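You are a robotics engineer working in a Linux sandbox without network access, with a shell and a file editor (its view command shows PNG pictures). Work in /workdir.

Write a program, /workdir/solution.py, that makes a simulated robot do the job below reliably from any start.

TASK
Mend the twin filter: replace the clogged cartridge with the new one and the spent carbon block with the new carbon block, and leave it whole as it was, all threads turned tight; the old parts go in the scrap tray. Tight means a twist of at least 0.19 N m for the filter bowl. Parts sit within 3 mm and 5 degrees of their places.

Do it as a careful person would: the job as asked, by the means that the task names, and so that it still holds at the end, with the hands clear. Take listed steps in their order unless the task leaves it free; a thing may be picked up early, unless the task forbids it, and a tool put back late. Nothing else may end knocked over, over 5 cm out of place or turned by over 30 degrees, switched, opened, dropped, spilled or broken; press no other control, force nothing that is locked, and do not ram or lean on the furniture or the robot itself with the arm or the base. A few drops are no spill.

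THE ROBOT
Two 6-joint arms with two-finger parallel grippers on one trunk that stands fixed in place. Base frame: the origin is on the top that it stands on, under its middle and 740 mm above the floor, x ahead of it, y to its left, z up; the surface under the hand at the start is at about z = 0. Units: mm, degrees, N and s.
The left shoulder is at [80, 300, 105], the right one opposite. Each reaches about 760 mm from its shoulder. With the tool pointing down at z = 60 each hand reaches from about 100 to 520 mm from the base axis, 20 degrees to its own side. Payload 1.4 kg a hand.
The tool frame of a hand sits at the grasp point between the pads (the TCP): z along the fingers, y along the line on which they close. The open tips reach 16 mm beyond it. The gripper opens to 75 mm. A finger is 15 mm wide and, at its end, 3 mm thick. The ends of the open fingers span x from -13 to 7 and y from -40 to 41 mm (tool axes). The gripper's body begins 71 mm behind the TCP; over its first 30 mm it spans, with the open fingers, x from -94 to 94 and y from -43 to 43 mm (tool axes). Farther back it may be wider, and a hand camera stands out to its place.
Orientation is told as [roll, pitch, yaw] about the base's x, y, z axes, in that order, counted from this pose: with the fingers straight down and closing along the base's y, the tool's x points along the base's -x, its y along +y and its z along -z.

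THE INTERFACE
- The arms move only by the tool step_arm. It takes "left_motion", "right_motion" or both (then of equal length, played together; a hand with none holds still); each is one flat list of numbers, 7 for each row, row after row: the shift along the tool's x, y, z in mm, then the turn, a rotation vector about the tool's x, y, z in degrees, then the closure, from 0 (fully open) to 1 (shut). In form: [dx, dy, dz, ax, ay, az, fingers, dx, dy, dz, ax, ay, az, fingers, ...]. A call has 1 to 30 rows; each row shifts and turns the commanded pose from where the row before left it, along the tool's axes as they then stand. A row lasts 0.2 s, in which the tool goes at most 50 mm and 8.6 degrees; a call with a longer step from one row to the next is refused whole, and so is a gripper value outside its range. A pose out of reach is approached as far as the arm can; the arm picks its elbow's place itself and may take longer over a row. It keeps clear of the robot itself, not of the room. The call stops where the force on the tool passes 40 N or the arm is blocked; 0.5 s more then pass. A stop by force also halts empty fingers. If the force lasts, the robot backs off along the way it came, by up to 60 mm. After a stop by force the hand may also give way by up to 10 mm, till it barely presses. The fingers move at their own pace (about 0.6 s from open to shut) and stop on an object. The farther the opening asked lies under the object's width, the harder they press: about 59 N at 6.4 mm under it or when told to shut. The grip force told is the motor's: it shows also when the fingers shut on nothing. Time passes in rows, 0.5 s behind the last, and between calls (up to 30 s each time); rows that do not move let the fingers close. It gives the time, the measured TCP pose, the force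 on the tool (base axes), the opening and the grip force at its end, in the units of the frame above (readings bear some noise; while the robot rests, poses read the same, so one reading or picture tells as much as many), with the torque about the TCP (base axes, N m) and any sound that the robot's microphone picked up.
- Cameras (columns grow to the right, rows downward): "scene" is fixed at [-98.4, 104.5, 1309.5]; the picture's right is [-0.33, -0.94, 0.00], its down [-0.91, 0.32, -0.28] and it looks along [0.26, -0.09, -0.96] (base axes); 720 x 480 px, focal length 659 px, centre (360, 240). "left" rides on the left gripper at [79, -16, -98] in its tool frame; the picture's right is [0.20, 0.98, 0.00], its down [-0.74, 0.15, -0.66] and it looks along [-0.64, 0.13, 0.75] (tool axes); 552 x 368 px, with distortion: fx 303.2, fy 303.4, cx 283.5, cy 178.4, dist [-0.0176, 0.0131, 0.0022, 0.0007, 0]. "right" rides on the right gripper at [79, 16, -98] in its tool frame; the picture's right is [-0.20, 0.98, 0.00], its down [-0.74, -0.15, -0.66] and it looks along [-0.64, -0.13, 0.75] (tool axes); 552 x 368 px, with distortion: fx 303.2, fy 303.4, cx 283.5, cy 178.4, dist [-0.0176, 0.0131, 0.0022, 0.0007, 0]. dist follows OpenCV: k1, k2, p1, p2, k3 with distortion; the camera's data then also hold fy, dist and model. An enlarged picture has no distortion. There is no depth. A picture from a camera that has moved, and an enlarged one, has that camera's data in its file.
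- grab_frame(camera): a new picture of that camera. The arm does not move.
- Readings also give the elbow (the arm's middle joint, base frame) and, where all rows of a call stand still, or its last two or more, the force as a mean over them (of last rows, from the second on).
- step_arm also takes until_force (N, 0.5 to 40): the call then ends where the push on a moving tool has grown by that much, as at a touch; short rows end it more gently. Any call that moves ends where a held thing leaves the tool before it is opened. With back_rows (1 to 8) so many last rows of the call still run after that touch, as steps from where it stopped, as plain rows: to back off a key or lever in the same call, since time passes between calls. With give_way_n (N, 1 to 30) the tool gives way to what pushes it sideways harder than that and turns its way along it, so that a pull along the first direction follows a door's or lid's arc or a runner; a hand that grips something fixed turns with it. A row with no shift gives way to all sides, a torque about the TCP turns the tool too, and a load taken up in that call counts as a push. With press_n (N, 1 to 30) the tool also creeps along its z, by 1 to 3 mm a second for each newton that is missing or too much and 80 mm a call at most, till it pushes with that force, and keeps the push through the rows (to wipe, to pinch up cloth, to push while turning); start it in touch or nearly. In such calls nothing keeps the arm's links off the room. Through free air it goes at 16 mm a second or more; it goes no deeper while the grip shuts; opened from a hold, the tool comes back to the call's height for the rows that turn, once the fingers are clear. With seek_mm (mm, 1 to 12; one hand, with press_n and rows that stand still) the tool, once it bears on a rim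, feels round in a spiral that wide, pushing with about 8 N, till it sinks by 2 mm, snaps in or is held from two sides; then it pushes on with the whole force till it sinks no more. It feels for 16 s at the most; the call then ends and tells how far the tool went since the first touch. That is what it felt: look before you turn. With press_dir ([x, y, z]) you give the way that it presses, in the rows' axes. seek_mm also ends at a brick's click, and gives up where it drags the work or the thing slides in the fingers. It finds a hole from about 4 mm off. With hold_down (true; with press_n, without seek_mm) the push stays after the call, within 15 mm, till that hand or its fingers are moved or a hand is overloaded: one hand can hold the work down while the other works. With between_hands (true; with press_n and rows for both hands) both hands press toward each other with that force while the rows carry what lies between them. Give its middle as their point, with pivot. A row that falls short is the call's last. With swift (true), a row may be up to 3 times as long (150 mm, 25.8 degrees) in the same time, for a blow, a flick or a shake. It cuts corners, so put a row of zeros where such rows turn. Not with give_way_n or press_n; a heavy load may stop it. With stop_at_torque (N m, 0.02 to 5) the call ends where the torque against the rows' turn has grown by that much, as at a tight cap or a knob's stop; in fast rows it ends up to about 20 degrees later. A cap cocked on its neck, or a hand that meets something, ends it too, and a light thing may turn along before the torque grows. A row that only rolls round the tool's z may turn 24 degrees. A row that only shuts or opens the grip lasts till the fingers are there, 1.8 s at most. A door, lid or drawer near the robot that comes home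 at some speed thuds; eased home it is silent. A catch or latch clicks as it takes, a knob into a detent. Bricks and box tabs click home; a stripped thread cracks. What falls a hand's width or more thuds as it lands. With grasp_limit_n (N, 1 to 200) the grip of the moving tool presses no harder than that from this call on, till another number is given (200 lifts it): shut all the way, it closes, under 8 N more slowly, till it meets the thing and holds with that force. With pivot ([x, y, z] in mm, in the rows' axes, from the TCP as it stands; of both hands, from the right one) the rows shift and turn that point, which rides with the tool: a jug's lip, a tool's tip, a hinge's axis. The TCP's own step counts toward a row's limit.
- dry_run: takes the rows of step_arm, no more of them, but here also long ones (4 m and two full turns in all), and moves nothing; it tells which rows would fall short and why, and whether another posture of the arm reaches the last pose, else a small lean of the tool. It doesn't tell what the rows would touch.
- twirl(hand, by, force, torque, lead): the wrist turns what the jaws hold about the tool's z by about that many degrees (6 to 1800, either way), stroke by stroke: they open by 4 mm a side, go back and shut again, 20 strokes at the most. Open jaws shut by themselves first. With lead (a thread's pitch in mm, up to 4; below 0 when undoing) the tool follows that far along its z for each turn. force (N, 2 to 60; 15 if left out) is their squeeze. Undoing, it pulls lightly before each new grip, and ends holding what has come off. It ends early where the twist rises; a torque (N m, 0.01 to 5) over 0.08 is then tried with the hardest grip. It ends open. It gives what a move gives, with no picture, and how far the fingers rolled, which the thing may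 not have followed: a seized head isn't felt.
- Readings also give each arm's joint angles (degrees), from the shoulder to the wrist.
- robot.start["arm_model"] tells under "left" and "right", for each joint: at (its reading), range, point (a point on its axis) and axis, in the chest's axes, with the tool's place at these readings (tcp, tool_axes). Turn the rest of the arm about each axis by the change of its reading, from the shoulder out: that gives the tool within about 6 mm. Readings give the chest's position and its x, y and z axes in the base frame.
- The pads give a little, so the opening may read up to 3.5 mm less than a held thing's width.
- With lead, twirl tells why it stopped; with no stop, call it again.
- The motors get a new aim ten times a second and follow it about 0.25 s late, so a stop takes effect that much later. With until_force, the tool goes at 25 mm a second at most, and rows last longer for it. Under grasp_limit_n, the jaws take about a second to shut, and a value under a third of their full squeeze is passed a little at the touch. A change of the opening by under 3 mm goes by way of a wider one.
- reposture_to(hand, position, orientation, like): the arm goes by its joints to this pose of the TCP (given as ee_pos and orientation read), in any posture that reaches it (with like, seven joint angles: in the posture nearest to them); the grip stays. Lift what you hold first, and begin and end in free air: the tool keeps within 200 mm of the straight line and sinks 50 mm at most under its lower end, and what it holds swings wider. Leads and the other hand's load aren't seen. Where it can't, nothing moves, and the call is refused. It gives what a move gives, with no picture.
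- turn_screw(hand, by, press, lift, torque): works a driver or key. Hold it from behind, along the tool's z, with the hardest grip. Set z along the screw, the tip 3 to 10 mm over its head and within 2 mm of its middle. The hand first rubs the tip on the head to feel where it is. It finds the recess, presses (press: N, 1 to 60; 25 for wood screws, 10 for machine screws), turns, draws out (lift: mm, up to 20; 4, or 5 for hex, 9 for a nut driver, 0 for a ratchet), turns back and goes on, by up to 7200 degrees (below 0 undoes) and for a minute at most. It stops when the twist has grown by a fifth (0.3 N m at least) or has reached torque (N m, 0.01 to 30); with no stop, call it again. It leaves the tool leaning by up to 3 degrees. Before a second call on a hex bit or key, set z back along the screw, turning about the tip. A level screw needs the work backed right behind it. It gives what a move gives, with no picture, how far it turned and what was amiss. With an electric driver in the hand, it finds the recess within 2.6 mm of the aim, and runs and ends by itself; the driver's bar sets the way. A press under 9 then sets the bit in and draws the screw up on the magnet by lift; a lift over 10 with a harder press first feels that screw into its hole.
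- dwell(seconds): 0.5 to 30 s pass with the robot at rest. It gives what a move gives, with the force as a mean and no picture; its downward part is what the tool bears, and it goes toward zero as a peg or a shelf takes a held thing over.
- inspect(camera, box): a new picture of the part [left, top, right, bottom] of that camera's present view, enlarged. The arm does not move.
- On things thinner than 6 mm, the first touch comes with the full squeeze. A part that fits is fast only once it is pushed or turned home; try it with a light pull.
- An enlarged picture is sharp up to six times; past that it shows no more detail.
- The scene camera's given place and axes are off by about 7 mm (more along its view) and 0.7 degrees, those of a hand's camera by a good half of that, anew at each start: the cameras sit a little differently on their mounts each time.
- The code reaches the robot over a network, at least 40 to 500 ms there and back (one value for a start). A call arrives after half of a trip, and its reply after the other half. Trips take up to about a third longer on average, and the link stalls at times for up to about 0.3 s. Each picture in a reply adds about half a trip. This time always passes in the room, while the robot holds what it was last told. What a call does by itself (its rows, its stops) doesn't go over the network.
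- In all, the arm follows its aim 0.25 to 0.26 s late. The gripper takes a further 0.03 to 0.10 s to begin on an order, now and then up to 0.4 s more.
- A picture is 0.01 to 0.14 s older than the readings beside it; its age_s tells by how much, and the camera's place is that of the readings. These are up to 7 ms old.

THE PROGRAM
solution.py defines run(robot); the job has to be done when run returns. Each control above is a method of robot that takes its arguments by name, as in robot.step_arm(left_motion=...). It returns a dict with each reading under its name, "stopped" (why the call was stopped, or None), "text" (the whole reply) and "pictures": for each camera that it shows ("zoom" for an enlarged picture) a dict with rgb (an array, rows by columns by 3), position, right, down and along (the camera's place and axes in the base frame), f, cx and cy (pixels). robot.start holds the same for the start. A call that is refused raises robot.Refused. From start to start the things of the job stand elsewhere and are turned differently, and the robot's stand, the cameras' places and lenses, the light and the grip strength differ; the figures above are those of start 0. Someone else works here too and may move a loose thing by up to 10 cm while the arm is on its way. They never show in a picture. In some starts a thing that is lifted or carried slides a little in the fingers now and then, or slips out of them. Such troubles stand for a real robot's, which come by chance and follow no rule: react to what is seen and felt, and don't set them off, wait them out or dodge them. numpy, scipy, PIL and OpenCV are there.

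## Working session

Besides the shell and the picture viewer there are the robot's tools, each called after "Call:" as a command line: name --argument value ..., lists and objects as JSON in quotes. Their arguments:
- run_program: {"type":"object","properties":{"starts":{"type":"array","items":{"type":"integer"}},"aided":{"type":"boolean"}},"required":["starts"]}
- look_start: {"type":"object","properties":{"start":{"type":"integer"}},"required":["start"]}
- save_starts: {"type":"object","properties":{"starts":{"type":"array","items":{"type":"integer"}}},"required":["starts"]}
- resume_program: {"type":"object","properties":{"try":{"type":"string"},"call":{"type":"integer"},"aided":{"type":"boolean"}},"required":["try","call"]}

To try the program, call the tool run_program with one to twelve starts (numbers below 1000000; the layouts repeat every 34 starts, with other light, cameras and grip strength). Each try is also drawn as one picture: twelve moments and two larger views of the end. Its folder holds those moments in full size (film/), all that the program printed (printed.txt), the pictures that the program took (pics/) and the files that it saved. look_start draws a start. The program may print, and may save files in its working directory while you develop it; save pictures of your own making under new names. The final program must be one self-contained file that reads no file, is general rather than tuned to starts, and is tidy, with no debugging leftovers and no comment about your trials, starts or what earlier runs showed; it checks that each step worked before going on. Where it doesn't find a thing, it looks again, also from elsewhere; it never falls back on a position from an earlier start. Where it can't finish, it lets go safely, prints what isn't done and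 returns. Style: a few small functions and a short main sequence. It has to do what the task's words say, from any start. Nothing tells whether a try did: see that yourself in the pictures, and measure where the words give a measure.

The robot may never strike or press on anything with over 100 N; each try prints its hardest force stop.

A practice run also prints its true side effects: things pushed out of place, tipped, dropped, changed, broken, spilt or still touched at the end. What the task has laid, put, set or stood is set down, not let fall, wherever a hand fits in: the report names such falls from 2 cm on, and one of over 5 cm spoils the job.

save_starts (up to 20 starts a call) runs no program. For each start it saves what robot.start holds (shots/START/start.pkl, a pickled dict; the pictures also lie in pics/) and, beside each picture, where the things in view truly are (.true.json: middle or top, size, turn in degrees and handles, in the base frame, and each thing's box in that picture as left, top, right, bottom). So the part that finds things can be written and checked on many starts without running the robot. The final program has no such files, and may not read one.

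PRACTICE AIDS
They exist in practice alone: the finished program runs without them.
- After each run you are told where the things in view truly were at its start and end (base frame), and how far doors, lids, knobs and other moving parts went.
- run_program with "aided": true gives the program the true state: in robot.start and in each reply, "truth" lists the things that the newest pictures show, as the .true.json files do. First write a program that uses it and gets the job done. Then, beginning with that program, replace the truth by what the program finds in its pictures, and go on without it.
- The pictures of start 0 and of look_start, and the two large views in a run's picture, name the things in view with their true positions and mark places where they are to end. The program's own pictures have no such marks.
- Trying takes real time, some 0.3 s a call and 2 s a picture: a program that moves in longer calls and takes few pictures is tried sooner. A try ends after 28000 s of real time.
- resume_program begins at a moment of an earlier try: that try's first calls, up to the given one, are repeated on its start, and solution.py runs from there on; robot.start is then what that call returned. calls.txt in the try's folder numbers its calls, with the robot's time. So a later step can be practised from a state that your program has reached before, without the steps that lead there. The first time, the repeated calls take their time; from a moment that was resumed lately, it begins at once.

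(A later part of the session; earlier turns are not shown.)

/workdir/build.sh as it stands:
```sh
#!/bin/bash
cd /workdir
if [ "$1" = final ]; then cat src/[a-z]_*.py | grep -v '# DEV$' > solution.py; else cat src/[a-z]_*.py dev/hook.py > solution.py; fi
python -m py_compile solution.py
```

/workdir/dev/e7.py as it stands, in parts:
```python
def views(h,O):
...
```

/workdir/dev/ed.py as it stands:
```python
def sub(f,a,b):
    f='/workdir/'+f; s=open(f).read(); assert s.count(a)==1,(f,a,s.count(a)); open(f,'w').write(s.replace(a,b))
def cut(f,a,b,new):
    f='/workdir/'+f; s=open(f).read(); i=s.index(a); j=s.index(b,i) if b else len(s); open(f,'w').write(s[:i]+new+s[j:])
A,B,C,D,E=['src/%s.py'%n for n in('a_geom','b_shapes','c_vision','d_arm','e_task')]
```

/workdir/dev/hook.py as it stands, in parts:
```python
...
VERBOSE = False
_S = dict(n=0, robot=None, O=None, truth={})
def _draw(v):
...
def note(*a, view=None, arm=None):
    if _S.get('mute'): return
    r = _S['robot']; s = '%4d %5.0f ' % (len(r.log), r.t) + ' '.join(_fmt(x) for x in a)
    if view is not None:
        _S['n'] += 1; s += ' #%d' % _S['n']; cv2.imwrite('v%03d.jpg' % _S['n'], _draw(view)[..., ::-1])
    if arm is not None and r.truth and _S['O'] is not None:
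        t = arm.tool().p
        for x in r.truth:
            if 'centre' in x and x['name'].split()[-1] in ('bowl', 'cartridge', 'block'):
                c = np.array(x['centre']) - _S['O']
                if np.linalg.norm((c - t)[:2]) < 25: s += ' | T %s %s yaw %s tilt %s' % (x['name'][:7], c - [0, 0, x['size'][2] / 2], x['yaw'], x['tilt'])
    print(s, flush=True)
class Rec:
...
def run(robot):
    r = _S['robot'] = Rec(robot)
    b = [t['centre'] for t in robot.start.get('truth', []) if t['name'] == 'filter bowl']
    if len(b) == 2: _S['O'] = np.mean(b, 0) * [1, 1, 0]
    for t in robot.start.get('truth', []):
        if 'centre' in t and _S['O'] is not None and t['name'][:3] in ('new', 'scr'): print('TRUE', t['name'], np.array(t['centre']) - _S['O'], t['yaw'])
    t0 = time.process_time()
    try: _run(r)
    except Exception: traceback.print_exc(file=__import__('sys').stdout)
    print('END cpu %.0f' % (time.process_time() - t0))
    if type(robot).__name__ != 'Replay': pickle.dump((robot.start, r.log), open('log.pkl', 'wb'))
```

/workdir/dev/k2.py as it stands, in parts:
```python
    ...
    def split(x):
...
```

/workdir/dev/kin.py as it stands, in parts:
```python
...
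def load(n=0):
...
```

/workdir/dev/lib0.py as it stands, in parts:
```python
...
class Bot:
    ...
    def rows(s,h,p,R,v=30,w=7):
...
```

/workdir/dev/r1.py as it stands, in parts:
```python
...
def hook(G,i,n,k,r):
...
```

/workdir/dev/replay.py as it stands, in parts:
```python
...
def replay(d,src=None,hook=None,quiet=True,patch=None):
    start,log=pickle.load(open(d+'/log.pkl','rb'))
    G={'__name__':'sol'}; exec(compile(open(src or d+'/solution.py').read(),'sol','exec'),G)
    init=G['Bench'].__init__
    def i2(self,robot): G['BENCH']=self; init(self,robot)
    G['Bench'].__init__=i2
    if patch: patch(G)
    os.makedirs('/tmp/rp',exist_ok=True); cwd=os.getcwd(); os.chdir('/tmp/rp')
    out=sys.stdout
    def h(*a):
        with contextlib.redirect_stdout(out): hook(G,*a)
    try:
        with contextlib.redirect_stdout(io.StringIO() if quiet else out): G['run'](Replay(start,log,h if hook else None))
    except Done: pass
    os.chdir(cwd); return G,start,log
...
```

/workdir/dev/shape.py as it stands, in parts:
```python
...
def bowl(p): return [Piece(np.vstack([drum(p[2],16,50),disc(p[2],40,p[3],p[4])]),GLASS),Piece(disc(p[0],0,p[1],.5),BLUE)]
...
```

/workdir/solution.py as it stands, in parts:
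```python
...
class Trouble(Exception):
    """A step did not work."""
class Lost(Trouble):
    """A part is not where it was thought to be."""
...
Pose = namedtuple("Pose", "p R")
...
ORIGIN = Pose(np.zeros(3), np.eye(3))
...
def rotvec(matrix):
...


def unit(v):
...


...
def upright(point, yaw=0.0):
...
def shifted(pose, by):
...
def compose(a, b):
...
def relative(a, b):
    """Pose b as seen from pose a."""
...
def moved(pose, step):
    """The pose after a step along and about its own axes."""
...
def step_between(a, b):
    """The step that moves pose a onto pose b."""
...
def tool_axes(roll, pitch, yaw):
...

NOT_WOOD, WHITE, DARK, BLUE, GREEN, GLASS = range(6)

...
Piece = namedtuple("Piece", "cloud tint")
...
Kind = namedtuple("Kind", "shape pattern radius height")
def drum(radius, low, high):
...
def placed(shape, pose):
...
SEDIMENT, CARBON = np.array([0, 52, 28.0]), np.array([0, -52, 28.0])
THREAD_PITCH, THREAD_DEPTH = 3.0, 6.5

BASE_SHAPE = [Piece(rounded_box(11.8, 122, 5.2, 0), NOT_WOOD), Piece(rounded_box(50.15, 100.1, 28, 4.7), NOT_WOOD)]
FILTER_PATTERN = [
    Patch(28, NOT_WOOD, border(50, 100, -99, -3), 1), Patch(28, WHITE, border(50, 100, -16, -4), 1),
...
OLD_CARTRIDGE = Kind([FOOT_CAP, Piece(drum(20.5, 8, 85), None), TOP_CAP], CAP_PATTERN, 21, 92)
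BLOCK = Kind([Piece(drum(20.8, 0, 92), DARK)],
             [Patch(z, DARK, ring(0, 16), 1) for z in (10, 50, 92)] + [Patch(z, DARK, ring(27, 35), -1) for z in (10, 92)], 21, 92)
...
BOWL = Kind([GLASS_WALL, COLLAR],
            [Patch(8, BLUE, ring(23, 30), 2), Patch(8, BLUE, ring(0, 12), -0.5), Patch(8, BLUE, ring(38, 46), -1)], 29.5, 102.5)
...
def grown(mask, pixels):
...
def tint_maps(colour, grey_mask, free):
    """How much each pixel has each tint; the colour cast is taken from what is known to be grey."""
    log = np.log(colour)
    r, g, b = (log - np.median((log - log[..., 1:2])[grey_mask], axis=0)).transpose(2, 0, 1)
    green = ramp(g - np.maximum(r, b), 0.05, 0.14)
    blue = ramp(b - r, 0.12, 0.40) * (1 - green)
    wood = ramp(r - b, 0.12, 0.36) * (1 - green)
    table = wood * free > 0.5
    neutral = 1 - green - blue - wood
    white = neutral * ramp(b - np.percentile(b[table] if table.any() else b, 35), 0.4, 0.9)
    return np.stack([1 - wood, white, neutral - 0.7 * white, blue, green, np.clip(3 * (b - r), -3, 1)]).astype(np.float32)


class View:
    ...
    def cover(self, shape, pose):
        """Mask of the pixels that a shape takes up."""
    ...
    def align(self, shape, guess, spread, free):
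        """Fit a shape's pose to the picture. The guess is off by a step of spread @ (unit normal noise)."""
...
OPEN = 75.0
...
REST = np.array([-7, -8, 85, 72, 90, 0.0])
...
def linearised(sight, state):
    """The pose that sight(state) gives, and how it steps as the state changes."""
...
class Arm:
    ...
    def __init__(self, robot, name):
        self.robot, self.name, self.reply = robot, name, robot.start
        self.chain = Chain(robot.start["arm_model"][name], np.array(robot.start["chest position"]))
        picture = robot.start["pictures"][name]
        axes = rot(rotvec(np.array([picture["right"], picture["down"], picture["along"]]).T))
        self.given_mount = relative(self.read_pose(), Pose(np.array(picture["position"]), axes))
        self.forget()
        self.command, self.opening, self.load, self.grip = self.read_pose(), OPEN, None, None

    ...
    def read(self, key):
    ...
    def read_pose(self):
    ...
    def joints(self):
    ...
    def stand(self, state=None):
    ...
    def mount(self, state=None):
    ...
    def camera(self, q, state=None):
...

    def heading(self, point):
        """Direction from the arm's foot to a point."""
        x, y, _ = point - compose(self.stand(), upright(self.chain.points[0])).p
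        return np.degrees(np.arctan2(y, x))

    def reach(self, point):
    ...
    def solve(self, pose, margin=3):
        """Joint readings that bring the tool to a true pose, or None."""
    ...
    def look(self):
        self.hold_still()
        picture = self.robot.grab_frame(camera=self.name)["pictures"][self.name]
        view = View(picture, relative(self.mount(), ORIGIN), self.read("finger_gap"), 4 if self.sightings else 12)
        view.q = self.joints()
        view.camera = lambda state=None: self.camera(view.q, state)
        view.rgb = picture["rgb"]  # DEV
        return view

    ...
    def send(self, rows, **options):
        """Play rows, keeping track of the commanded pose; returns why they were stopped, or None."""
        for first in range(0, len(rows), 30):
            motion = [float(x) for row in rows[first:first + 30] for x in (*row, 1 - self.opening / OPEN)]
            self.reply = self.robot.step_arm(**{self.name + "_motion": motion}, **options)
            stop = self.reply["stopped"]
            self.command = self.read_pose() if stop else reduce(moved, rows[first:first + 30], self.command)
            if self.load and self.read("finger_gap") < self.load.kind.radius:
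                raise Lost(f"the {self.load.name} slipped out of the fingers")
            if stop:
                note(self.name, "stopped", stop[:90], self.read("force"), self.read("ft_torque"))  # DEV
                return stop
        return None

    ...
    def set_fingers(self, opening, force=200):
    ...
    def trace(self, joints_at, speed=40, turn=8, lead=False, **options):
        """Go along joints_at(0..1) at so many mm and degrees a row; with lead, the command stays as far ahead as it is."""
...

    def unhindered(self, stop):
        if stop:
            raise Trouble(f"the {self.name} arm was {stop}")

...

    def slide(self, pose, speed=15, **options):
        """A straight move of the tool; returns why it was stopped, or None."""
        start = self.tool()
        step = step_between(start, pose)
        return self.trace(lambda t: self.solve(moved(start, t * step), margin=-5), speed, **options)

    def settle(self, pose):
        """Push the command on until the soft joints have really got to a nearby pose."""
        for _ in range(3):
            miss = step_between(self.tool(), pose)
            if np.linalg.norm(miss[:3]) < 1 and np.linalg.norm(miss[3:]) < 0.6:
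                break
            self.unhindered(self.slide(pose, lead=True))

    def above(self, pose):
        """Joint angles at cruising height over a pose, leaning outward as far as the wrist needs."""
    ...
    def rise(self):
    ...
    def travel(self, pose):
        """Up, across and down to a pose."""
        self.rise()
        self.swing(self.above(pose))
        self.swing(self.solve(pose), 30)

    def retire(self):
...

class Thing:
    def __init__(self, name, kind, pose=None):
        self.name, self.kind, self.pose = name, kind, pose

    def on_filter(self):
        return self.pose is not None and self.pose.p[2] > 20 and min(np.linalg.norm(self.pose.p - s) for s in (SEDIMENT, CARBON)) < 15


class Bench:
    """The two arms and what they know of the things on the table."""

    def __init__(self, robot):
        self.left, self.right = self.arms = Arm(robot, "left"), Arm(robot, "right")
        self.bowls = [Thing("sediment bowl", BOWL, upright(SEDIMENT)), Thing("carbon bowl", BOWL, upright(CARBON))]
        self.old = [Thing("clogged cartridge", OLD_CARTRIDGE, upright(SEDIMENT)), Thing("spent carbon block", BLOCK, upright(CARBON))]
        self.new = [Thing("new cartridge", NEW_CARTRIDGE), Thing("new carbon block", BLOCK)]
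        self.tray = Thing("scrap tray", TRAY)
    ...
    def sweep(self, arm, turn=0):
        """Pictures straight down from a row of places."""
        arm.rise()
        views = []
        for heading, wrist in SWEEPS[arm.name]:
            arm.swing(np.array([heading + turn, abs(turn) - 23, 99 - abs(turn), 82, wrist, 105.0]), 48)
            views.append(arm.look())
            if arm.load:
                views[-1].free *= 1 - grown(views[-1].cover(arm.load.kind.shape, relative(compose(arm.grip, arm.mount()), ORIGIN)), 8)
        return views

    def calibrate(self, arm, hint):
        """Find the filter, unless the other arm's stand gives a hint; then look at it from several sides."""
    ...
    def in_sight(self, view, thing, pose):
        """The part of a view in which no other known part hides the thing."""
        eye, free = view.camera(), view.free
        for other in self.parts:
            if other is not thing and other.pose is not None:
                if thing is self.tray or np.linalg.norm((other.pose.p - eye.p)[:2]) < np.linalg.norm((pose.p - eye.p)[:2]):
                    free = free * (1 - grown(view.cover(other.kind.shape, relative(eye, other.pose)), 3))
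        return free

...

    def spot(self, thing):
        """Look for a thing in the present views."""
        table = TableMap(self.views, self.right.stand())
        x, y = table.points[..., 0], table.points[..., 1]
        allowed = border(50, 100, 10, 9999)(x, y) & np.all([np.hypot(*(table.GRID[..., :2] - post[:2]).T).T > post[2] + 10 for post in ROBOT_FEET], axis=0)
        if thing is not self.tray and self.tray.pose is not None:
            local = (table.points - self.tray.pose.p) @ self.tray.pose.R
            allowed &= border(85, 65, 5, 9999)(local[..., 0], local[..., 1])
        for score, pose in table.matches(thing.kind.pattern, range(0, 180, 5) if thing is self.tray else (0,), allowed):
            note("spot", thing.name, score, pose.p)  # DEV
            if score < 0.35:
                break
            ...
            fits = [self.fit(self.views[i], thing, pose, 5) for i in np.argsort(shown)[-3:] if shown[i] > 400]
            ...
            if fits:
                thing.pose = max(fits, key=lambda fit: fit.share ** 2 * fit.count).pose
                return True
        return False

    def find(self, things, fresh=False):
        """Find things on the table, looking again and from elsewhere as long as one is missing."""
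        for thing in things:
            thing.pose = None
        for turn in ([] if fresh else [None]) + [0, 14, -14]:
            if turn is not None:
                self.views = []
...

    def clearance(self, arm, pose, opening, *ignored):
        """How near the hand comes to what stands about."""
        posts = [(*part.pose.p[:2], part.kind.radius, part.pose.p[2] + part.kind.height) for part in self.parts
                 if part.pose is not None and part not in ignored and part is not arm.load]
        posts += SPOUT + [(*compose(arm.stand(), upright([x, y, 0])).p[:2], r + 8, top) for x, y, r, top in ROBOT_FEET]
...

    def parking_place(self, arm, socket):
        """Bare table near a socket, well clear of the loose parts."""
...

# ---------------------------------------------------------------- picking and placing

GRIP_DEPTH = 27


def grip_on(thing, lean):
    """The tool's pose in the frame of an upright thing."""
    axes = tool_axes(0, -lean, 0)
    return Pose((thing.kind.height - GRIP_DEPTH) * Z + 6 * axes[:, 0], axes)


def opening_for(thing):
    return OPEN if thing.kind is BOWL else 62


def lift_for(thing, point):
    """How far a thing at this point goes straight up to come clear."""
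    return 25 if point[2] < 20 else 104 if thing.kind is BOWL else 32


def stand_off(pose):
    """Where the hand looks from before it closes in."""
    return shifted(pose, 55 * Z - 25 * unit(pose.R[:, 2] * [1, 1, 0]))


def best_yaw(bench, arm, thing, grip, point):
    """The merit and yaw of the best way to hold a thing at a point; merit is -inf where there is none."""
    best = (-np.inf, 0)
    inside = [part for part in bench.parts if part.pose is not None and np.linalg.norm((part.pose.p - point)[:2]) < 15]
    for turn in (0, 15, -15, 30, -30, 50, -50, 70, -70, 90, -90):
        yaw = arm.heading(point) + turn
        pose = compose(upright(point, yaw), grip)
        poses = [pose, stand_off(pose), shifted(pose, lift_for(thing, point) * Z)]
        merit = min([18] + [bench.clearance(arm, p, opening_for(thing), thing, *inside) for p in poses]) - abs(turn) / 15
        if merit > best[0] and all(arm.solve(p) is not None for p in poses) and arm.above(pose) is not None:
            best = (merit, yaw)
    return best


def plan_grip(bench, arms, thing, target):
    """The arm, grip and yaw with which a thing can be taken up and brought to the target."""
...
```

View /workdir/m0.png

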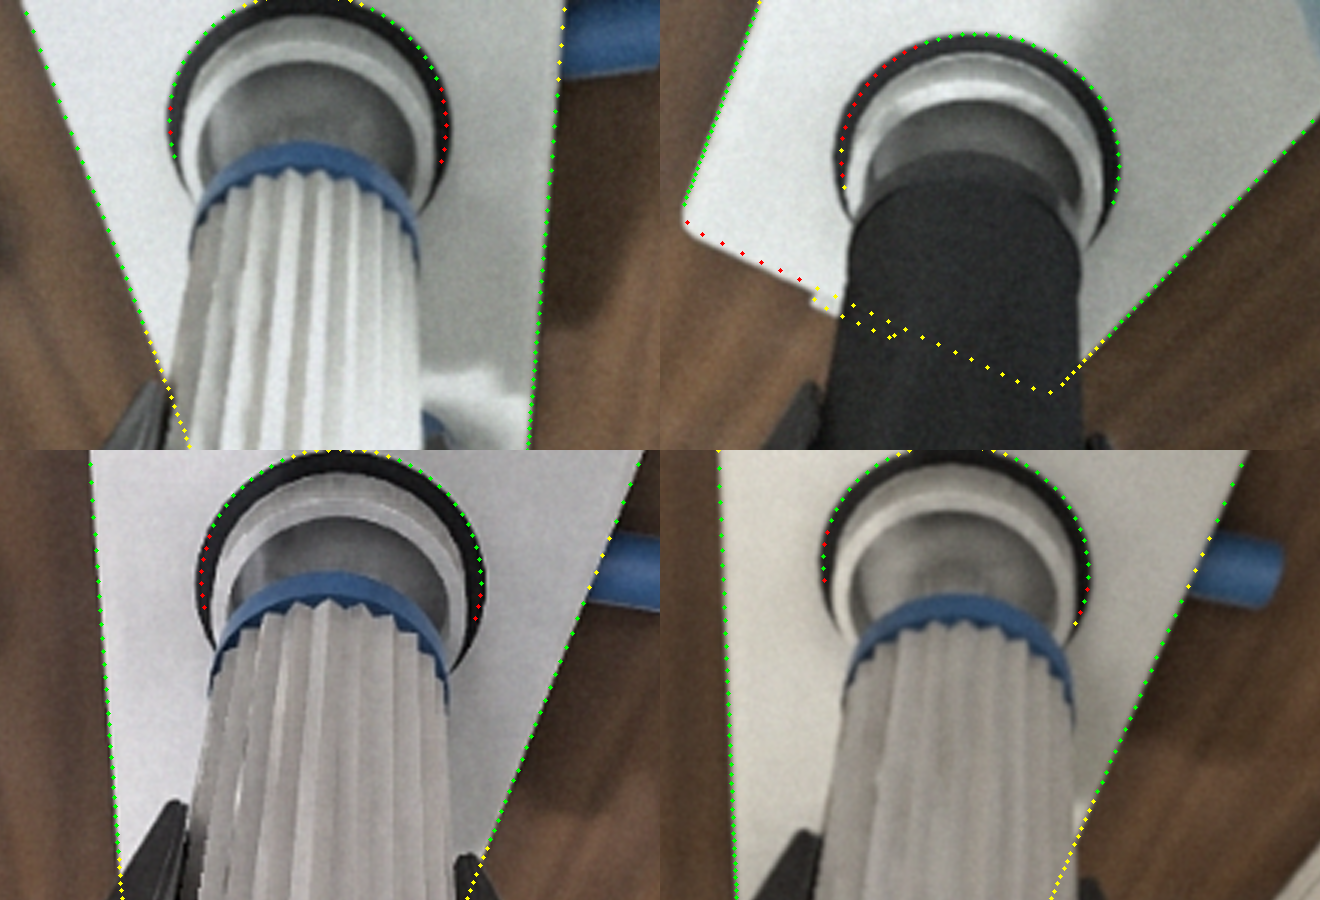

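```bash
cd /workdir && python - <<'E'
import sys; sys.path.insert(0,'dev')
from ed import *
sub(B,"NOT_WOOD, WHITE, DARK, BLUE, GREEN, GLASS = range(6)","NOT_WOOD, WHITE, DARK, BLUE, GREEN, GLASS, INK = range(7)")
sub(B,"FILTER_PATTERN = [","NECK_SHAPE = [Piece(drum(28.8, 1, 2), INK), Piece(drum(25, 0, 9), None)]\nFILTER_PATTERN = [")
sub(B,"Kind([Piece(drum(20.8, 0, 92), DARK)],","Kind([Piece(drum(20.7, 0, 92), INK)],")
sub(C,"    return np.stack([1 - wood, white, neutral - 0.7 * white, blue, green, np.clip(3 * (b - r), -3, 1)]).astype(np.float32)",
"    dark = neutral - 0.7 * white\n    return np.stack([1 - wood, white, dark, blue, green, np.clip(3 * (b - r), -3, 1), 0.6 * dark - r]).astype(np.float32)")
sub(D,"        view.rgb = picture","""        if self.load:
            view.free *= 1 - grown(view.cover(self.load.kind.shape, relative(view.camera(), self.load_pose())), 8)
        view.rgb = picture""")
sub(D,"    def heading(self","""    def load_pose(self):
        return compose(self.tool(), relative(self.grip, ORIGIN))

    def heading(self""")
sub(D,"self.command, self.opening, self.load, self.grip = self.read_pose(), OPEN, None, None","self.command, self.free_moves = self.read_pose(), 0\n        self.opening, self.load, self.grip = OPEN, None, None")
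sub(D,'''            stop = self.reply["stopped"]
            self.command = self.read_pose() if stop else reduce(moved, rows[first:first + 30], self.command)
''','''            stop = self.reply["stopped"]
            self.command = reduce(moved, rows[first:first + 30], self.command)
            if stop or "press_n" in options:
                self.command, self.free_moves = self.read_pose(), 0
''')
cut(D,"    def unhindered","    def slide(",'''    def arrived(self, stop):
        """End a move through free air, after which the reading tells about where the command lies."""
        if stop:
            raise Trouble(f"the {self.name} arm was {stop}")
        self.free_moves += 1
        self.command = moved(self.command, max(1 / self.free_moves, 0.2) * step_between(self.command, self.read_pose()))

    def swing(self, q, speed=40):
        """A move in joint space."""
        start = self.joints()
        self.arrived(self.trace(lambda t: None if q is None else start + t * (q - start), speed))

''')
sub(D,"            self.unhindered(self.slide(pose, lead=True))","            self.slide(pose, lead=True)")
cut(E,"class Thing:","class Bench",'''class Thing:
    def __init__(self, name, kind, pose=None):
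        self.name, self.kind, self.pose = name, kind, pose

    def stands_at(self, point):
        return self.pose is not None and np.linalg.norm((self.pose.p - point)[:2]) < 15

    def on_filter(self):
        return self.stands_at(SEDIMENT) or self.stands_at(CARBON)


''')
sub(E,'''            if arm.load:
                views[-1].free *= 1 - grown(views[-1].cover(arm.load.kind.shape, relative(compose(arm.grip, arm.mount()), ORIGIN)), 8)
''','')
sub(E,"if thing is self.tray or np.linalg.norm((other","if thing not in self.parts or np.linalg.norm((other")
sub(E,"    def spot(self",'''    def confirm(self, view, thing, slack):
        """Check in a close view that a thing stands where it should, and note its exact place."""
        fit = self.fit(view, thing, thing.pose, slack)
        if fit.share < 0.4 or fit.count < 30:
            raise Lost(f"the {thing.name} is not in its place")
        self.put(thing, fit.pose)

    def put(self, thing, pose):
        """Note a thing's new pose; what lies in the tray moves with it."""
        if thing is not self.tray:
            thing.pose = upright(pose.p)
            return
        was, yaw = thing.pose or pose, rotvec(pose.R)[2]
        thing.pose = upright(pose.p, yaw + 180 * round((rotvec(was.R)[2] - yaw) / 180))
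        for part in self.old:
            if part.pose is not None and not part.on_filter():
                part.pose = upright(compose(thing.pose, relative(was, part.pose)).p)

    def spot(self''')
sub(E,"                thing.pose = max(fits, key=lambda fit: fit.share ** 2 * fit.count).pose\n","                self.put(thing, max(fits, key=lambda fit: fit.share ** 2 * fit.count).pose)\n")
sub(E,'''        for thing in things:
            thing.pose = None
''','''        for thing in things:
            if thing is not self.tray:
                thing.pose = None
''')
cut(E,"# ---------------------------------------------------------------- picking","",'''# ---------------------------------------------------------------- picking and placing

def grip_on(thing, lean):
    """The tool's pose in the frame of an upright thing that lies in the middle of the pads."""
    axes = tool_axes(0, -lean, 0)
    return Pose((thing.kind.height - 27) * Z + 6 * axes[:, 0], axes)


def hold(point, yaw, grip):
    """The tool's pose when it holds an upright thing at a point."""
    return compose(upright(point, yaw), grip)


def yaw_of(pose, near=0):
    return near + (np.degrees(np.arctan2(-pose.R[0, 1], pose.R[1, 1])) - near + 180) % 360 - 180


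def opening_for(thing):
    return OPEN if thing.kind is BOWL else 62


def lift_for(thing, point):
    """How far a thing at this point goes straight up to come clear."""
    return 37 if point[2] < 20 else 104 if thing.kind is BOWL else 34


def stand_off(pose):
    """Where the hand looks from before it closes in."""
    return shifted(pose, 55 * Z - 25 * unit(pose.R[:, 2] * [1, 1, 0]))


def best_yaw(bench, arm, thing, grip, point):
    """The merit and yaw of the best way to hold a thing at a point; merit is -inf where there is none."""
    best = (-np.inf, 0)
    for turn in (0, 15, -15, 30, -30, 50, -50, 70, -70, 90, -90):
        pose = hold(point, arm.heading(point) + turn, grip)
        poses = [pose, stand_off(pose), shifted(pose, lift_for(thing, point) * Z)]
        merit = min([18] + [bench.clearance(arm, p, thing, point) for p in poses]) - abs(turn) / 15
        if merit > best[0] and all(arm.solve(p) is not None for p in poses) and arm.above(pose) is not None:
            best = (merit, arm.heading(point) + turn)
    return best


def plan_grip(bench, arms, thing, target):
    """The arm, grip and yaw with which a thing can be taken up and brought to the target."""
    plans = []
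    for arm in arms:
        for lean in (8, 14, 18, 22, 26, 30, 35):
            grip = grip_on(thing, lean)
            (here, yaw), (there, _) = (best_yaw(bench, arm, thing, grip, point) for point in (thing.pose.p, target))
            stretch = max(arm.reach(thing.pose.p), arm.reach(target)) / 50
            plans.append((min(here, there) - abs(lean - 14) / 4 - stretch, min(here, there), arm, grip, yaw))
    merit, room, arm, grip, yaw = max(plans, key=lambda plan: plan[0])
    note("plan", thing.name, arm.name, room, rotvec(grip.R @ tool_axes(0, 0, 0).T)[1], yaw - arm.heading(thing.pose.p))  # DEV
    if room < -10:
        raise Trouble(f"there is no clear way to move the {thing.name}")
    return arm, grip, yaw


def close_in(bench, arm, thing, grip, yaw):
    """Bring the open fingers round a thing; a loose one is looked at before and after."""
    for other in bench.arms:
        if other is not arm:
            other.retire()
    arm.opening = opening_for(thing)
    arm.travel(stand_off(hold(thing.pose.p, yaw, grip)))
    if not thing.on_filter():
        bench.confirm(arm.look(), thing, 5)
    if arm.slide(hold(thing.pose.p, yaw, grip), until_force=12):
        arm.slide(stand_off(arm.tool()))
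        raise Lost(f"the fingers met something on their way to the {thing.name}")
    if not thing.on_filter():
        bench.confirm(arm.look(), thing, 3)
    arm.settle(hold(thing.pose.p, yaw, grip))


def squeeze(arm, thing, force=200):
    arm.set_fingers(0, force)
    note("squeeze", arm.read("finger_gap"), arm.read("grasp_force"), arm.read("force"))  # DEV
    if abs(arm.read("finger_gap") - 2 * thing.kind.radius + 3) > 7:
        arm.set_fingers(opening_for(thing))
        raise Lost(f"the fingers missed the {thing.name}")


def note_grip(arm, pose):
    """Note how the tool holds the load that has this pose; parts are round, so their own turn is left out."""
    grip = relative(pose, arm.tool())
    arm.grip = compose(upright(ORIGIN.p, -yaw_of(grip)), grip)


def take_up(arm, thing):
    """Lift what the fingers have shut on."""
    tool, point = arm.tool(), thing.pose.p
    middle = point + (tool.p - point)[2] * Z
    note_grip(arm, upright(point + tool.R[:, 1] * ((tool.p - middle) @ tool.R[:, 1])))
    arm.load, thing.pose = thing, None
    if arm.slide(shifted(tool, lift_for(thing, point) * Z), lead=True):
        raise Trouble(f"the {thing.name} does not come up")


def measure_grip(arm, view):
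    """See how the load sits in the fingers; it may have slid."""
    held, fits = relative(arm.grip, ORIGIN), []
    for slack in ([1, 0.5, 1, 0.5, 0.5, 0.01], [3, 0.5, 5, 0.5, 5, 0.01]):
        guess, spread = linearised(lambda x: relative(arm.mount(), compose(moved(ORIGIN, x * slack), held)), np.zeros(6))
        fits.append(view.align(arm.load.kind.shape, guess, spread, view.inside))
        note("held", arm.load.name, fits[-1].share, fits[-1].count, step_between(guess, fits[-1].pose), view=view)  # DEV
    fit = fits[int(fits[1].count > 1.2 * fits[0].count)]
    if fit.count > 40:
        note_grip(arm, compose(view.camera(), fit.pose))


def hover(bench, arm, point):
    """Hold the load just over a point; returns its yaw there and the view."""
    merit, yaw = best_yaw(bench, arm, arm.load, arm.grip, point)
    if merit == -np.inf:
        raise Trouble(f"the {arm.load.name} can't be brought to its place")
    pose = hold(point + lift_for(arm.load, point) * Z, yaw, arm.grip)
    if np.linalg.norm((arm.load_pose().p - point)[:2]) < 15:
        arm.slide(pose)
    else:
        arm.travel(pose)
    view = arm.look()
    measure_grip(arm, view)
    return yaw, view


def lower(arm, point, yaw, stages):
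    """Let the load down until it bears, setting it right at some heights; returns how far over the point it rests."""
    for height in stages:
        pose = hold(point + height * Z, yaw, arm.grip)
        if arm.slide(pose, lead=True, until_force=10):
            break
        arm.settle(pose)
        note("stage", height, arm.load_pose().p - point, arm=arm)  # DEV
    for force in (7, 12):
        arm.slide(hold(point - 4 * Z, yaw, arm.grip), 5, lead=True, until_force=force)
        note("lowered", arm.load_pose().p - point, arm.read("force"), arm=arm)  # DEV
        if arm.load_pose().p[2] < point[2] + 3.5:
            break
    return arm.load_pose().p[2] - point[2]


def release(arm):
    thing, arm.load = arm.load, None
    thing.pose = upright(arm.load_pose().p)
    arm.set_fingers(opening_for(thing))
    return thing


def let_go(bench, arm):
    """Leave the load standing, and check that it does."""
    thing = release(arm)
    arm.arrived(arm.slide(stand_off(arm.tool())))
    view = arm.look()
    if thing not in bench.old:
        bench.confirm(view, thing, 3)
    else: bench.fit(view, thing, thing.pose, 3)  # DEV


def set_down(bench, arm, where):
    """Stand the load on the table or in the tray; where() tells the place."""
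    for _ in range(3):
        yaw, view = hover(bench, arm, where())
        try:
            if arm.load in bench.old:
                bench.confirm(view, bench.tray, 5)
            if lower(arm, where(), yaw, [20]) < 8:
                break
            arm.slide(shifted(arm.tool(), 25 * Z))
        except Lost:
            if arm.load is None: raise
        bench.find([bench.tray] + [part for part in bench.new if part.pose and not part.on_filter()], fresh=True)
    else:
        raise Trouble(f"the {arm.load.name} could not be set down")
    let_go(bench, arm)


def insert(bench, arm, socket):
    """Put the held cartridge or block onto the spigot of a socket."""
    neck = Thing("socket", Kind(placed(BASE_SHAPE, upright(-socket)) + NECK_SHAPE, None, 29, 9))
    for _ in range(4):
        yaw, view = hover(bench, arm, socket)
        fit = bench.fit(view, neck, upright(socket), 2)
        point = fit.pose.p if fit.share > 0.5 and fit.count > 30 else socket
        height = lower(arm, point, yaw, [26])
        if height > 5:
            arm.send([np.zeros(6)] * 2, press_n=10, seek_mm=6, press_dir=list(-arm.tool().R[2]))
            height = arm.load_pose().p[2] - point[2]
            note("sought", arm.load_pose().p - point, arm.reply["text"][-300:], arm=arm)  # DEV
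        if height < 5:
            return let_go(bench, arm)
    raise Trouble(f"the {arm.load.name} does not go onto its socket")


def carry(bench, arms, thing, target, deliver):
    """Take a thing up unless it is in hand, and deliver it; if it gets lost, find it and begin again."""
    for _ in range(5):
        arm = next((arm for arm in bench.arms if arm.load is thing), None)
        try:
            if arm is None:
                arm, grip, yaw = plan_grip(bench, arms, thing, target)
                close_in(bench, arm, thing, grip, yaw)
                squeeze(arm, thing)
                take_up(arm, thing)
            return deliver(arm)
        except Lost as lost:
            note("LOST", lost)  # DEV
            arm.load, arm.opening = None, OPEN
            arm.retire()
            if not thing.on_filter():
                bench.find([thing], fresh=True)
    raise Trouble(f"the {thing.name} could not be carried")


# ---------------------------------------------------------------- the threads

def stroke_range(bench, arm, bowl, grip):
    """The yaws between which the hand can turn round a bowl."""
    point, ends = bowl.pose.p, []
    for sense in (-1, 1):
        end = arm.heading(point)
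        for yaw in arm.heading(point) + sense * np.arange(5, 101, 5):
            pose = hold(point, yaw, grip)
            if arm.solve(pose) is None or bench.clearance(arm, pose, bowl, point) < 2:
                break
            end = yaw
        ends.append(end)
    note("strokes", np.array(ends) - arm.heading(point))  # DEV
    return ends


def revolve(arm, point, grip, yaw, pitch=0.0, **options):
    """Turn the hand to a yaw, along a screw line round the upright through a point; returns how far it got and any stop."""
    start = yaw_of(arm.tool(), arm.heading(point))
    turn = yaw - start
    stop = arm.trace(lambda t: arm.solve(hold(point + t * turn / 360 * pitch * Z, start + t * turn, grip), margin=-5), **options)
    turned = yaw_of(arm.tool(), arm.heading(point)) - start
    note("revolved", turned, step_between(arm.command, arm.read_pose())[:3], arm.read("force"), arm.read("ft_torque"), arm=arm)  # DEV
    return turned, stop


def regrip(arm, bowl, point, grip, yaw, force):
    arm.arrived(revolve(arm, point, grip, yaw)[1])
    squeeze(arm, bowl, force)


def unscrew(bench, arm, bowl, grip, lift_yaw):
    """Undo a bowl stroke by stroke until a light pull brings it up."""
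    low, high = stroke_range(bench, arm, bowl, grip)
    close_in(bench, arm, bowl, grip, lift_yaw)
    point, loose = bowl.pose.p, bowl.pose.p * [1, 1, 0] + (SEDIMENT[2] + THREAD_DEPTH) * Z
    for _ in range(20):
        regrip(arm, bowl, point, grip, low, 200)
        turned, stop = revolve(arm, point + 1.5 * Z, grip, high, THREAD_PITCH, stop_at_torque=1.0)
        point = np.minimum(point + turned / 360 * THREAD_PITCH * Z, loose)
        if point[2] > loose[2] - 1 or stop:
            arm.slide(hold(point + 14 * Z, yaw_of(arm.tool()), grip), 4, until_force=10)
            note("pull", arm.tool().p[2] - grip.p[2] - point[2], arm.read("force"), arm=arm)  # DEV
            if arm.tool().p[2] - grip.p[2] > point[2] + 10:
                arm.load, arm.grip, bowl.pose = bowl, grip, None
                revolve(arm, point + 14 * Z, grip, lift_yaw)
                arm.slide(hold(point + lift_for(bowl, point) * Z, lift_yaw, grip))
                return
        arm.set_fingers(OPEN)
    raise Trouble(f"the {bowl.name} does not come off")


def put_over(bench, arm, socket):
    """Let the held bowl down over its cartridge until it rests on the thread."""
    loose = socket + THREAD_DEPTH * Z
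    for shift in (0 * X, 0 * X, 2.5 * X, -2.5 * X, 2.5 * Y, -2.5 * Y):
        yaw, _ = hover(bench, arm, loose)
        if lower(arm, loose + shift, yaw, [92, 72]) < 6:
            release(arm).pose = upright(loose)
            return
    raise Trouble(f"the {arm.load.name} does not go over its cartridge")


def bears_twist(arm):
    """Lean on the thread little by little; does it take well over the twist that counts as tight?"""
    for _ in range(6):
        arm.send([np.append(np.zeros(3), -1.5 * arm.tool().R[2])])
        note("twist", arm.read("ft_torque"), yaw_of(arm.tool()), arm=arm)  # DEV
        if arm.read("ft_torque")[2] > 2.5 * TIGHT:
            return True
    return False


def screw_on(bench, arm, bowl, socket, grip):
    """Turn a bowl that rests on its thread until it is tight; False if it binds before it is down."""
    low, high = stroke_range(bench, arm, bowl, grip)
    point = bowl.pose.p
    for _ in range(16):
        regrip(arm, bowl, point, grip, high, 35)
        speed = 8 if point[2] > socket[2] + 2 else 4
        turned, stop = revolve(arm, point - Z, grip, low, THREAD_PITCH, turn=speed, stop_at_torque=0.4)
        point = np.maximum(point + turned / 360 * THREAD_PITCH * Z, socket)
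        tight = stop and bears_twist(arm)
        arm.set_fingers(OPEN)
        if tight:
            bowl.pose = upright(point)
            arm.arrived(arm.slide(stand_off(arm.tool())))
            bench.fit(arm.look(), bowl, upright(socket), 1)  # DEV
            return point[2] < socket[2] + 1.5
    raise Trouble(f"the {bowl.name} does not get tight")


# ---------------------------------------------------------------- the job

def tray_place(bench):
    """The end of the tray that is free, the far one first."""
    ends = [compose(bench.tray.pose, upright([side * 40, 0, 0])).p * [1, 1, 0] + 4 * Z for side in (-1, 1)]
    taken = [part.pose.p for part in bench.old if part.pose is not None]
    return max(ends, key=lambda end: bench.right.reach(end) / 100 + min([80] + [np.linalg.norm(end - p) for p in taken]))


def renew(bench, socket, bowl, old, new):
    arm = min(bench.arms, key=lambda arm: arm.reach(socket))
    park = bench.parking_place(arm, socket)
    arm, grip, yaw = plan_grip(bench, [arm], bowl, park)
    unscrew(bench, arm, bowl, grip, yaw)
    carry(bench, [arm], bowl, park, lambda arm: set_down(bench, arm, lambda: bench.parking_place(arm, socket)))
    carry(bench, [bench.right], old, tray_place(bench), lambda arm: set_down(bench, arm, lambda: tray_place(bench)))
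    carry(bench, bench.arms, new, socket, lambda arm: insert(bench, arm, socket))
    for _ in range(3):
        carry(bench, [arm], bowl, socket, lambda arm: put_over(bench, arm, socket))
        if screw_on(bench, arm, bowl, socket, grip):
            return
        unscrew(bench, arm, bowl, grip, yaw)
    raise Trouble(f"the {bowl.name} binds on its thread")


def run(robot):
    bench = Bench(robot)
    try:
        for arm in bench.arms:
            arm.slide(Pose(arm.tool().p + [-70, 0, 90], tool_axes(0, -22, 0)), 40)
        for arm in bench.arms:
            bench.calibrate(arm, bench.left.stand() if arm is bench.right else None)
            arm.retire()
        bench.find([bench.tray] + bench.new)
        for job in zip((SEDIMENT, CARBON), bench.bowls, bench.old, bench.new):
            renew(bench, *job)
    except (Trouble, robot.Refused) as trouble:
        print("Not done:", trouble)
    for arm in bench.arms:
        arm.retire()
''')
sub(E,'''    def clearance(self, arm, pose, opening, *ignored):
        """How near the hand comes to what stands about."""''','''    def clearance(self, arm, pose, thing, point):
        """How near the hand comes to what stands about while it handles a thing at a point."""
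        opening = opening_for(thing)''')
sub(E,"if part.pose is not None and part not in ignored and part is not arm.load]","if part.pose is not None and part is not thing and not part.stands_at(point)]")
sub(B,"THREAD_PITCH, THREAD_DEPTH = 3.0, 6.5","THREAD_PITCH, THREAD_DEPTH, TIGHT = 3.0, 6.5, 0.19")
sub(D,'''        self.rise()
        self.swing(REST)''','''        if np.abs(self.joints() - REST).max() > 5:
            self.rise()
            self.swing(REST)''')
sub('dev/hook.py',"s += ' | T %s %s yaw %s tilt %s' % (x['name'][:7], c - [0, 0, x['size'][2] / 2], x['yaw'], x['tilt'])","s += ' |%s %d,%d,%d y%d t%d' % (x['name'][0] + x['name'].split()[-1][:2], *(c - [0, 0, x['size'][2] / 2]), x['yaw'], x['tilt'])")
sub(D,'note(self.name, "stopped", stop[:90],','note(self.name, "stopped", stop.split(";")[0].split(":")[-1][:60],')
sub('dev/hook.py',"    print(s, flush=True)","    print(s, file=_S['out'], flush=True)\n    if a[0] in ('LOST', 'SOUND', 'REACH', 'sought') or _S.get('loud'): print(s[:230], flush=True)")
sub('dev/hook.py',"_S = dict(n=0,","_S = dict(out=open('notes.txt', 'w'), n=0,")
sub('dev/hook.py',"t['yaw'])\n","t['yaw'], file=_S['out'])\n")
sub('dev/replay.py',"    G={'__name__':'sol'}; exec(","    os.makedirs('/tmp/rp',exist_ok=True); cwd=os.getcwd(); src=os.path.abspath(src or d+'/solution.py'); os.chdir('/tmp/rp')\n    G={'__name__':'sol'}; exec(")
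sub('dev/replay.py',"    os.makedirs('/tmp/rp',exist_ok=True); cwd=os.getcwd(); os.chdir('/tmp/rp')\n    out=","    G['_S']['loud']=not quiet\n    out=")
E
./build.sh
```

```text
(no output)
```

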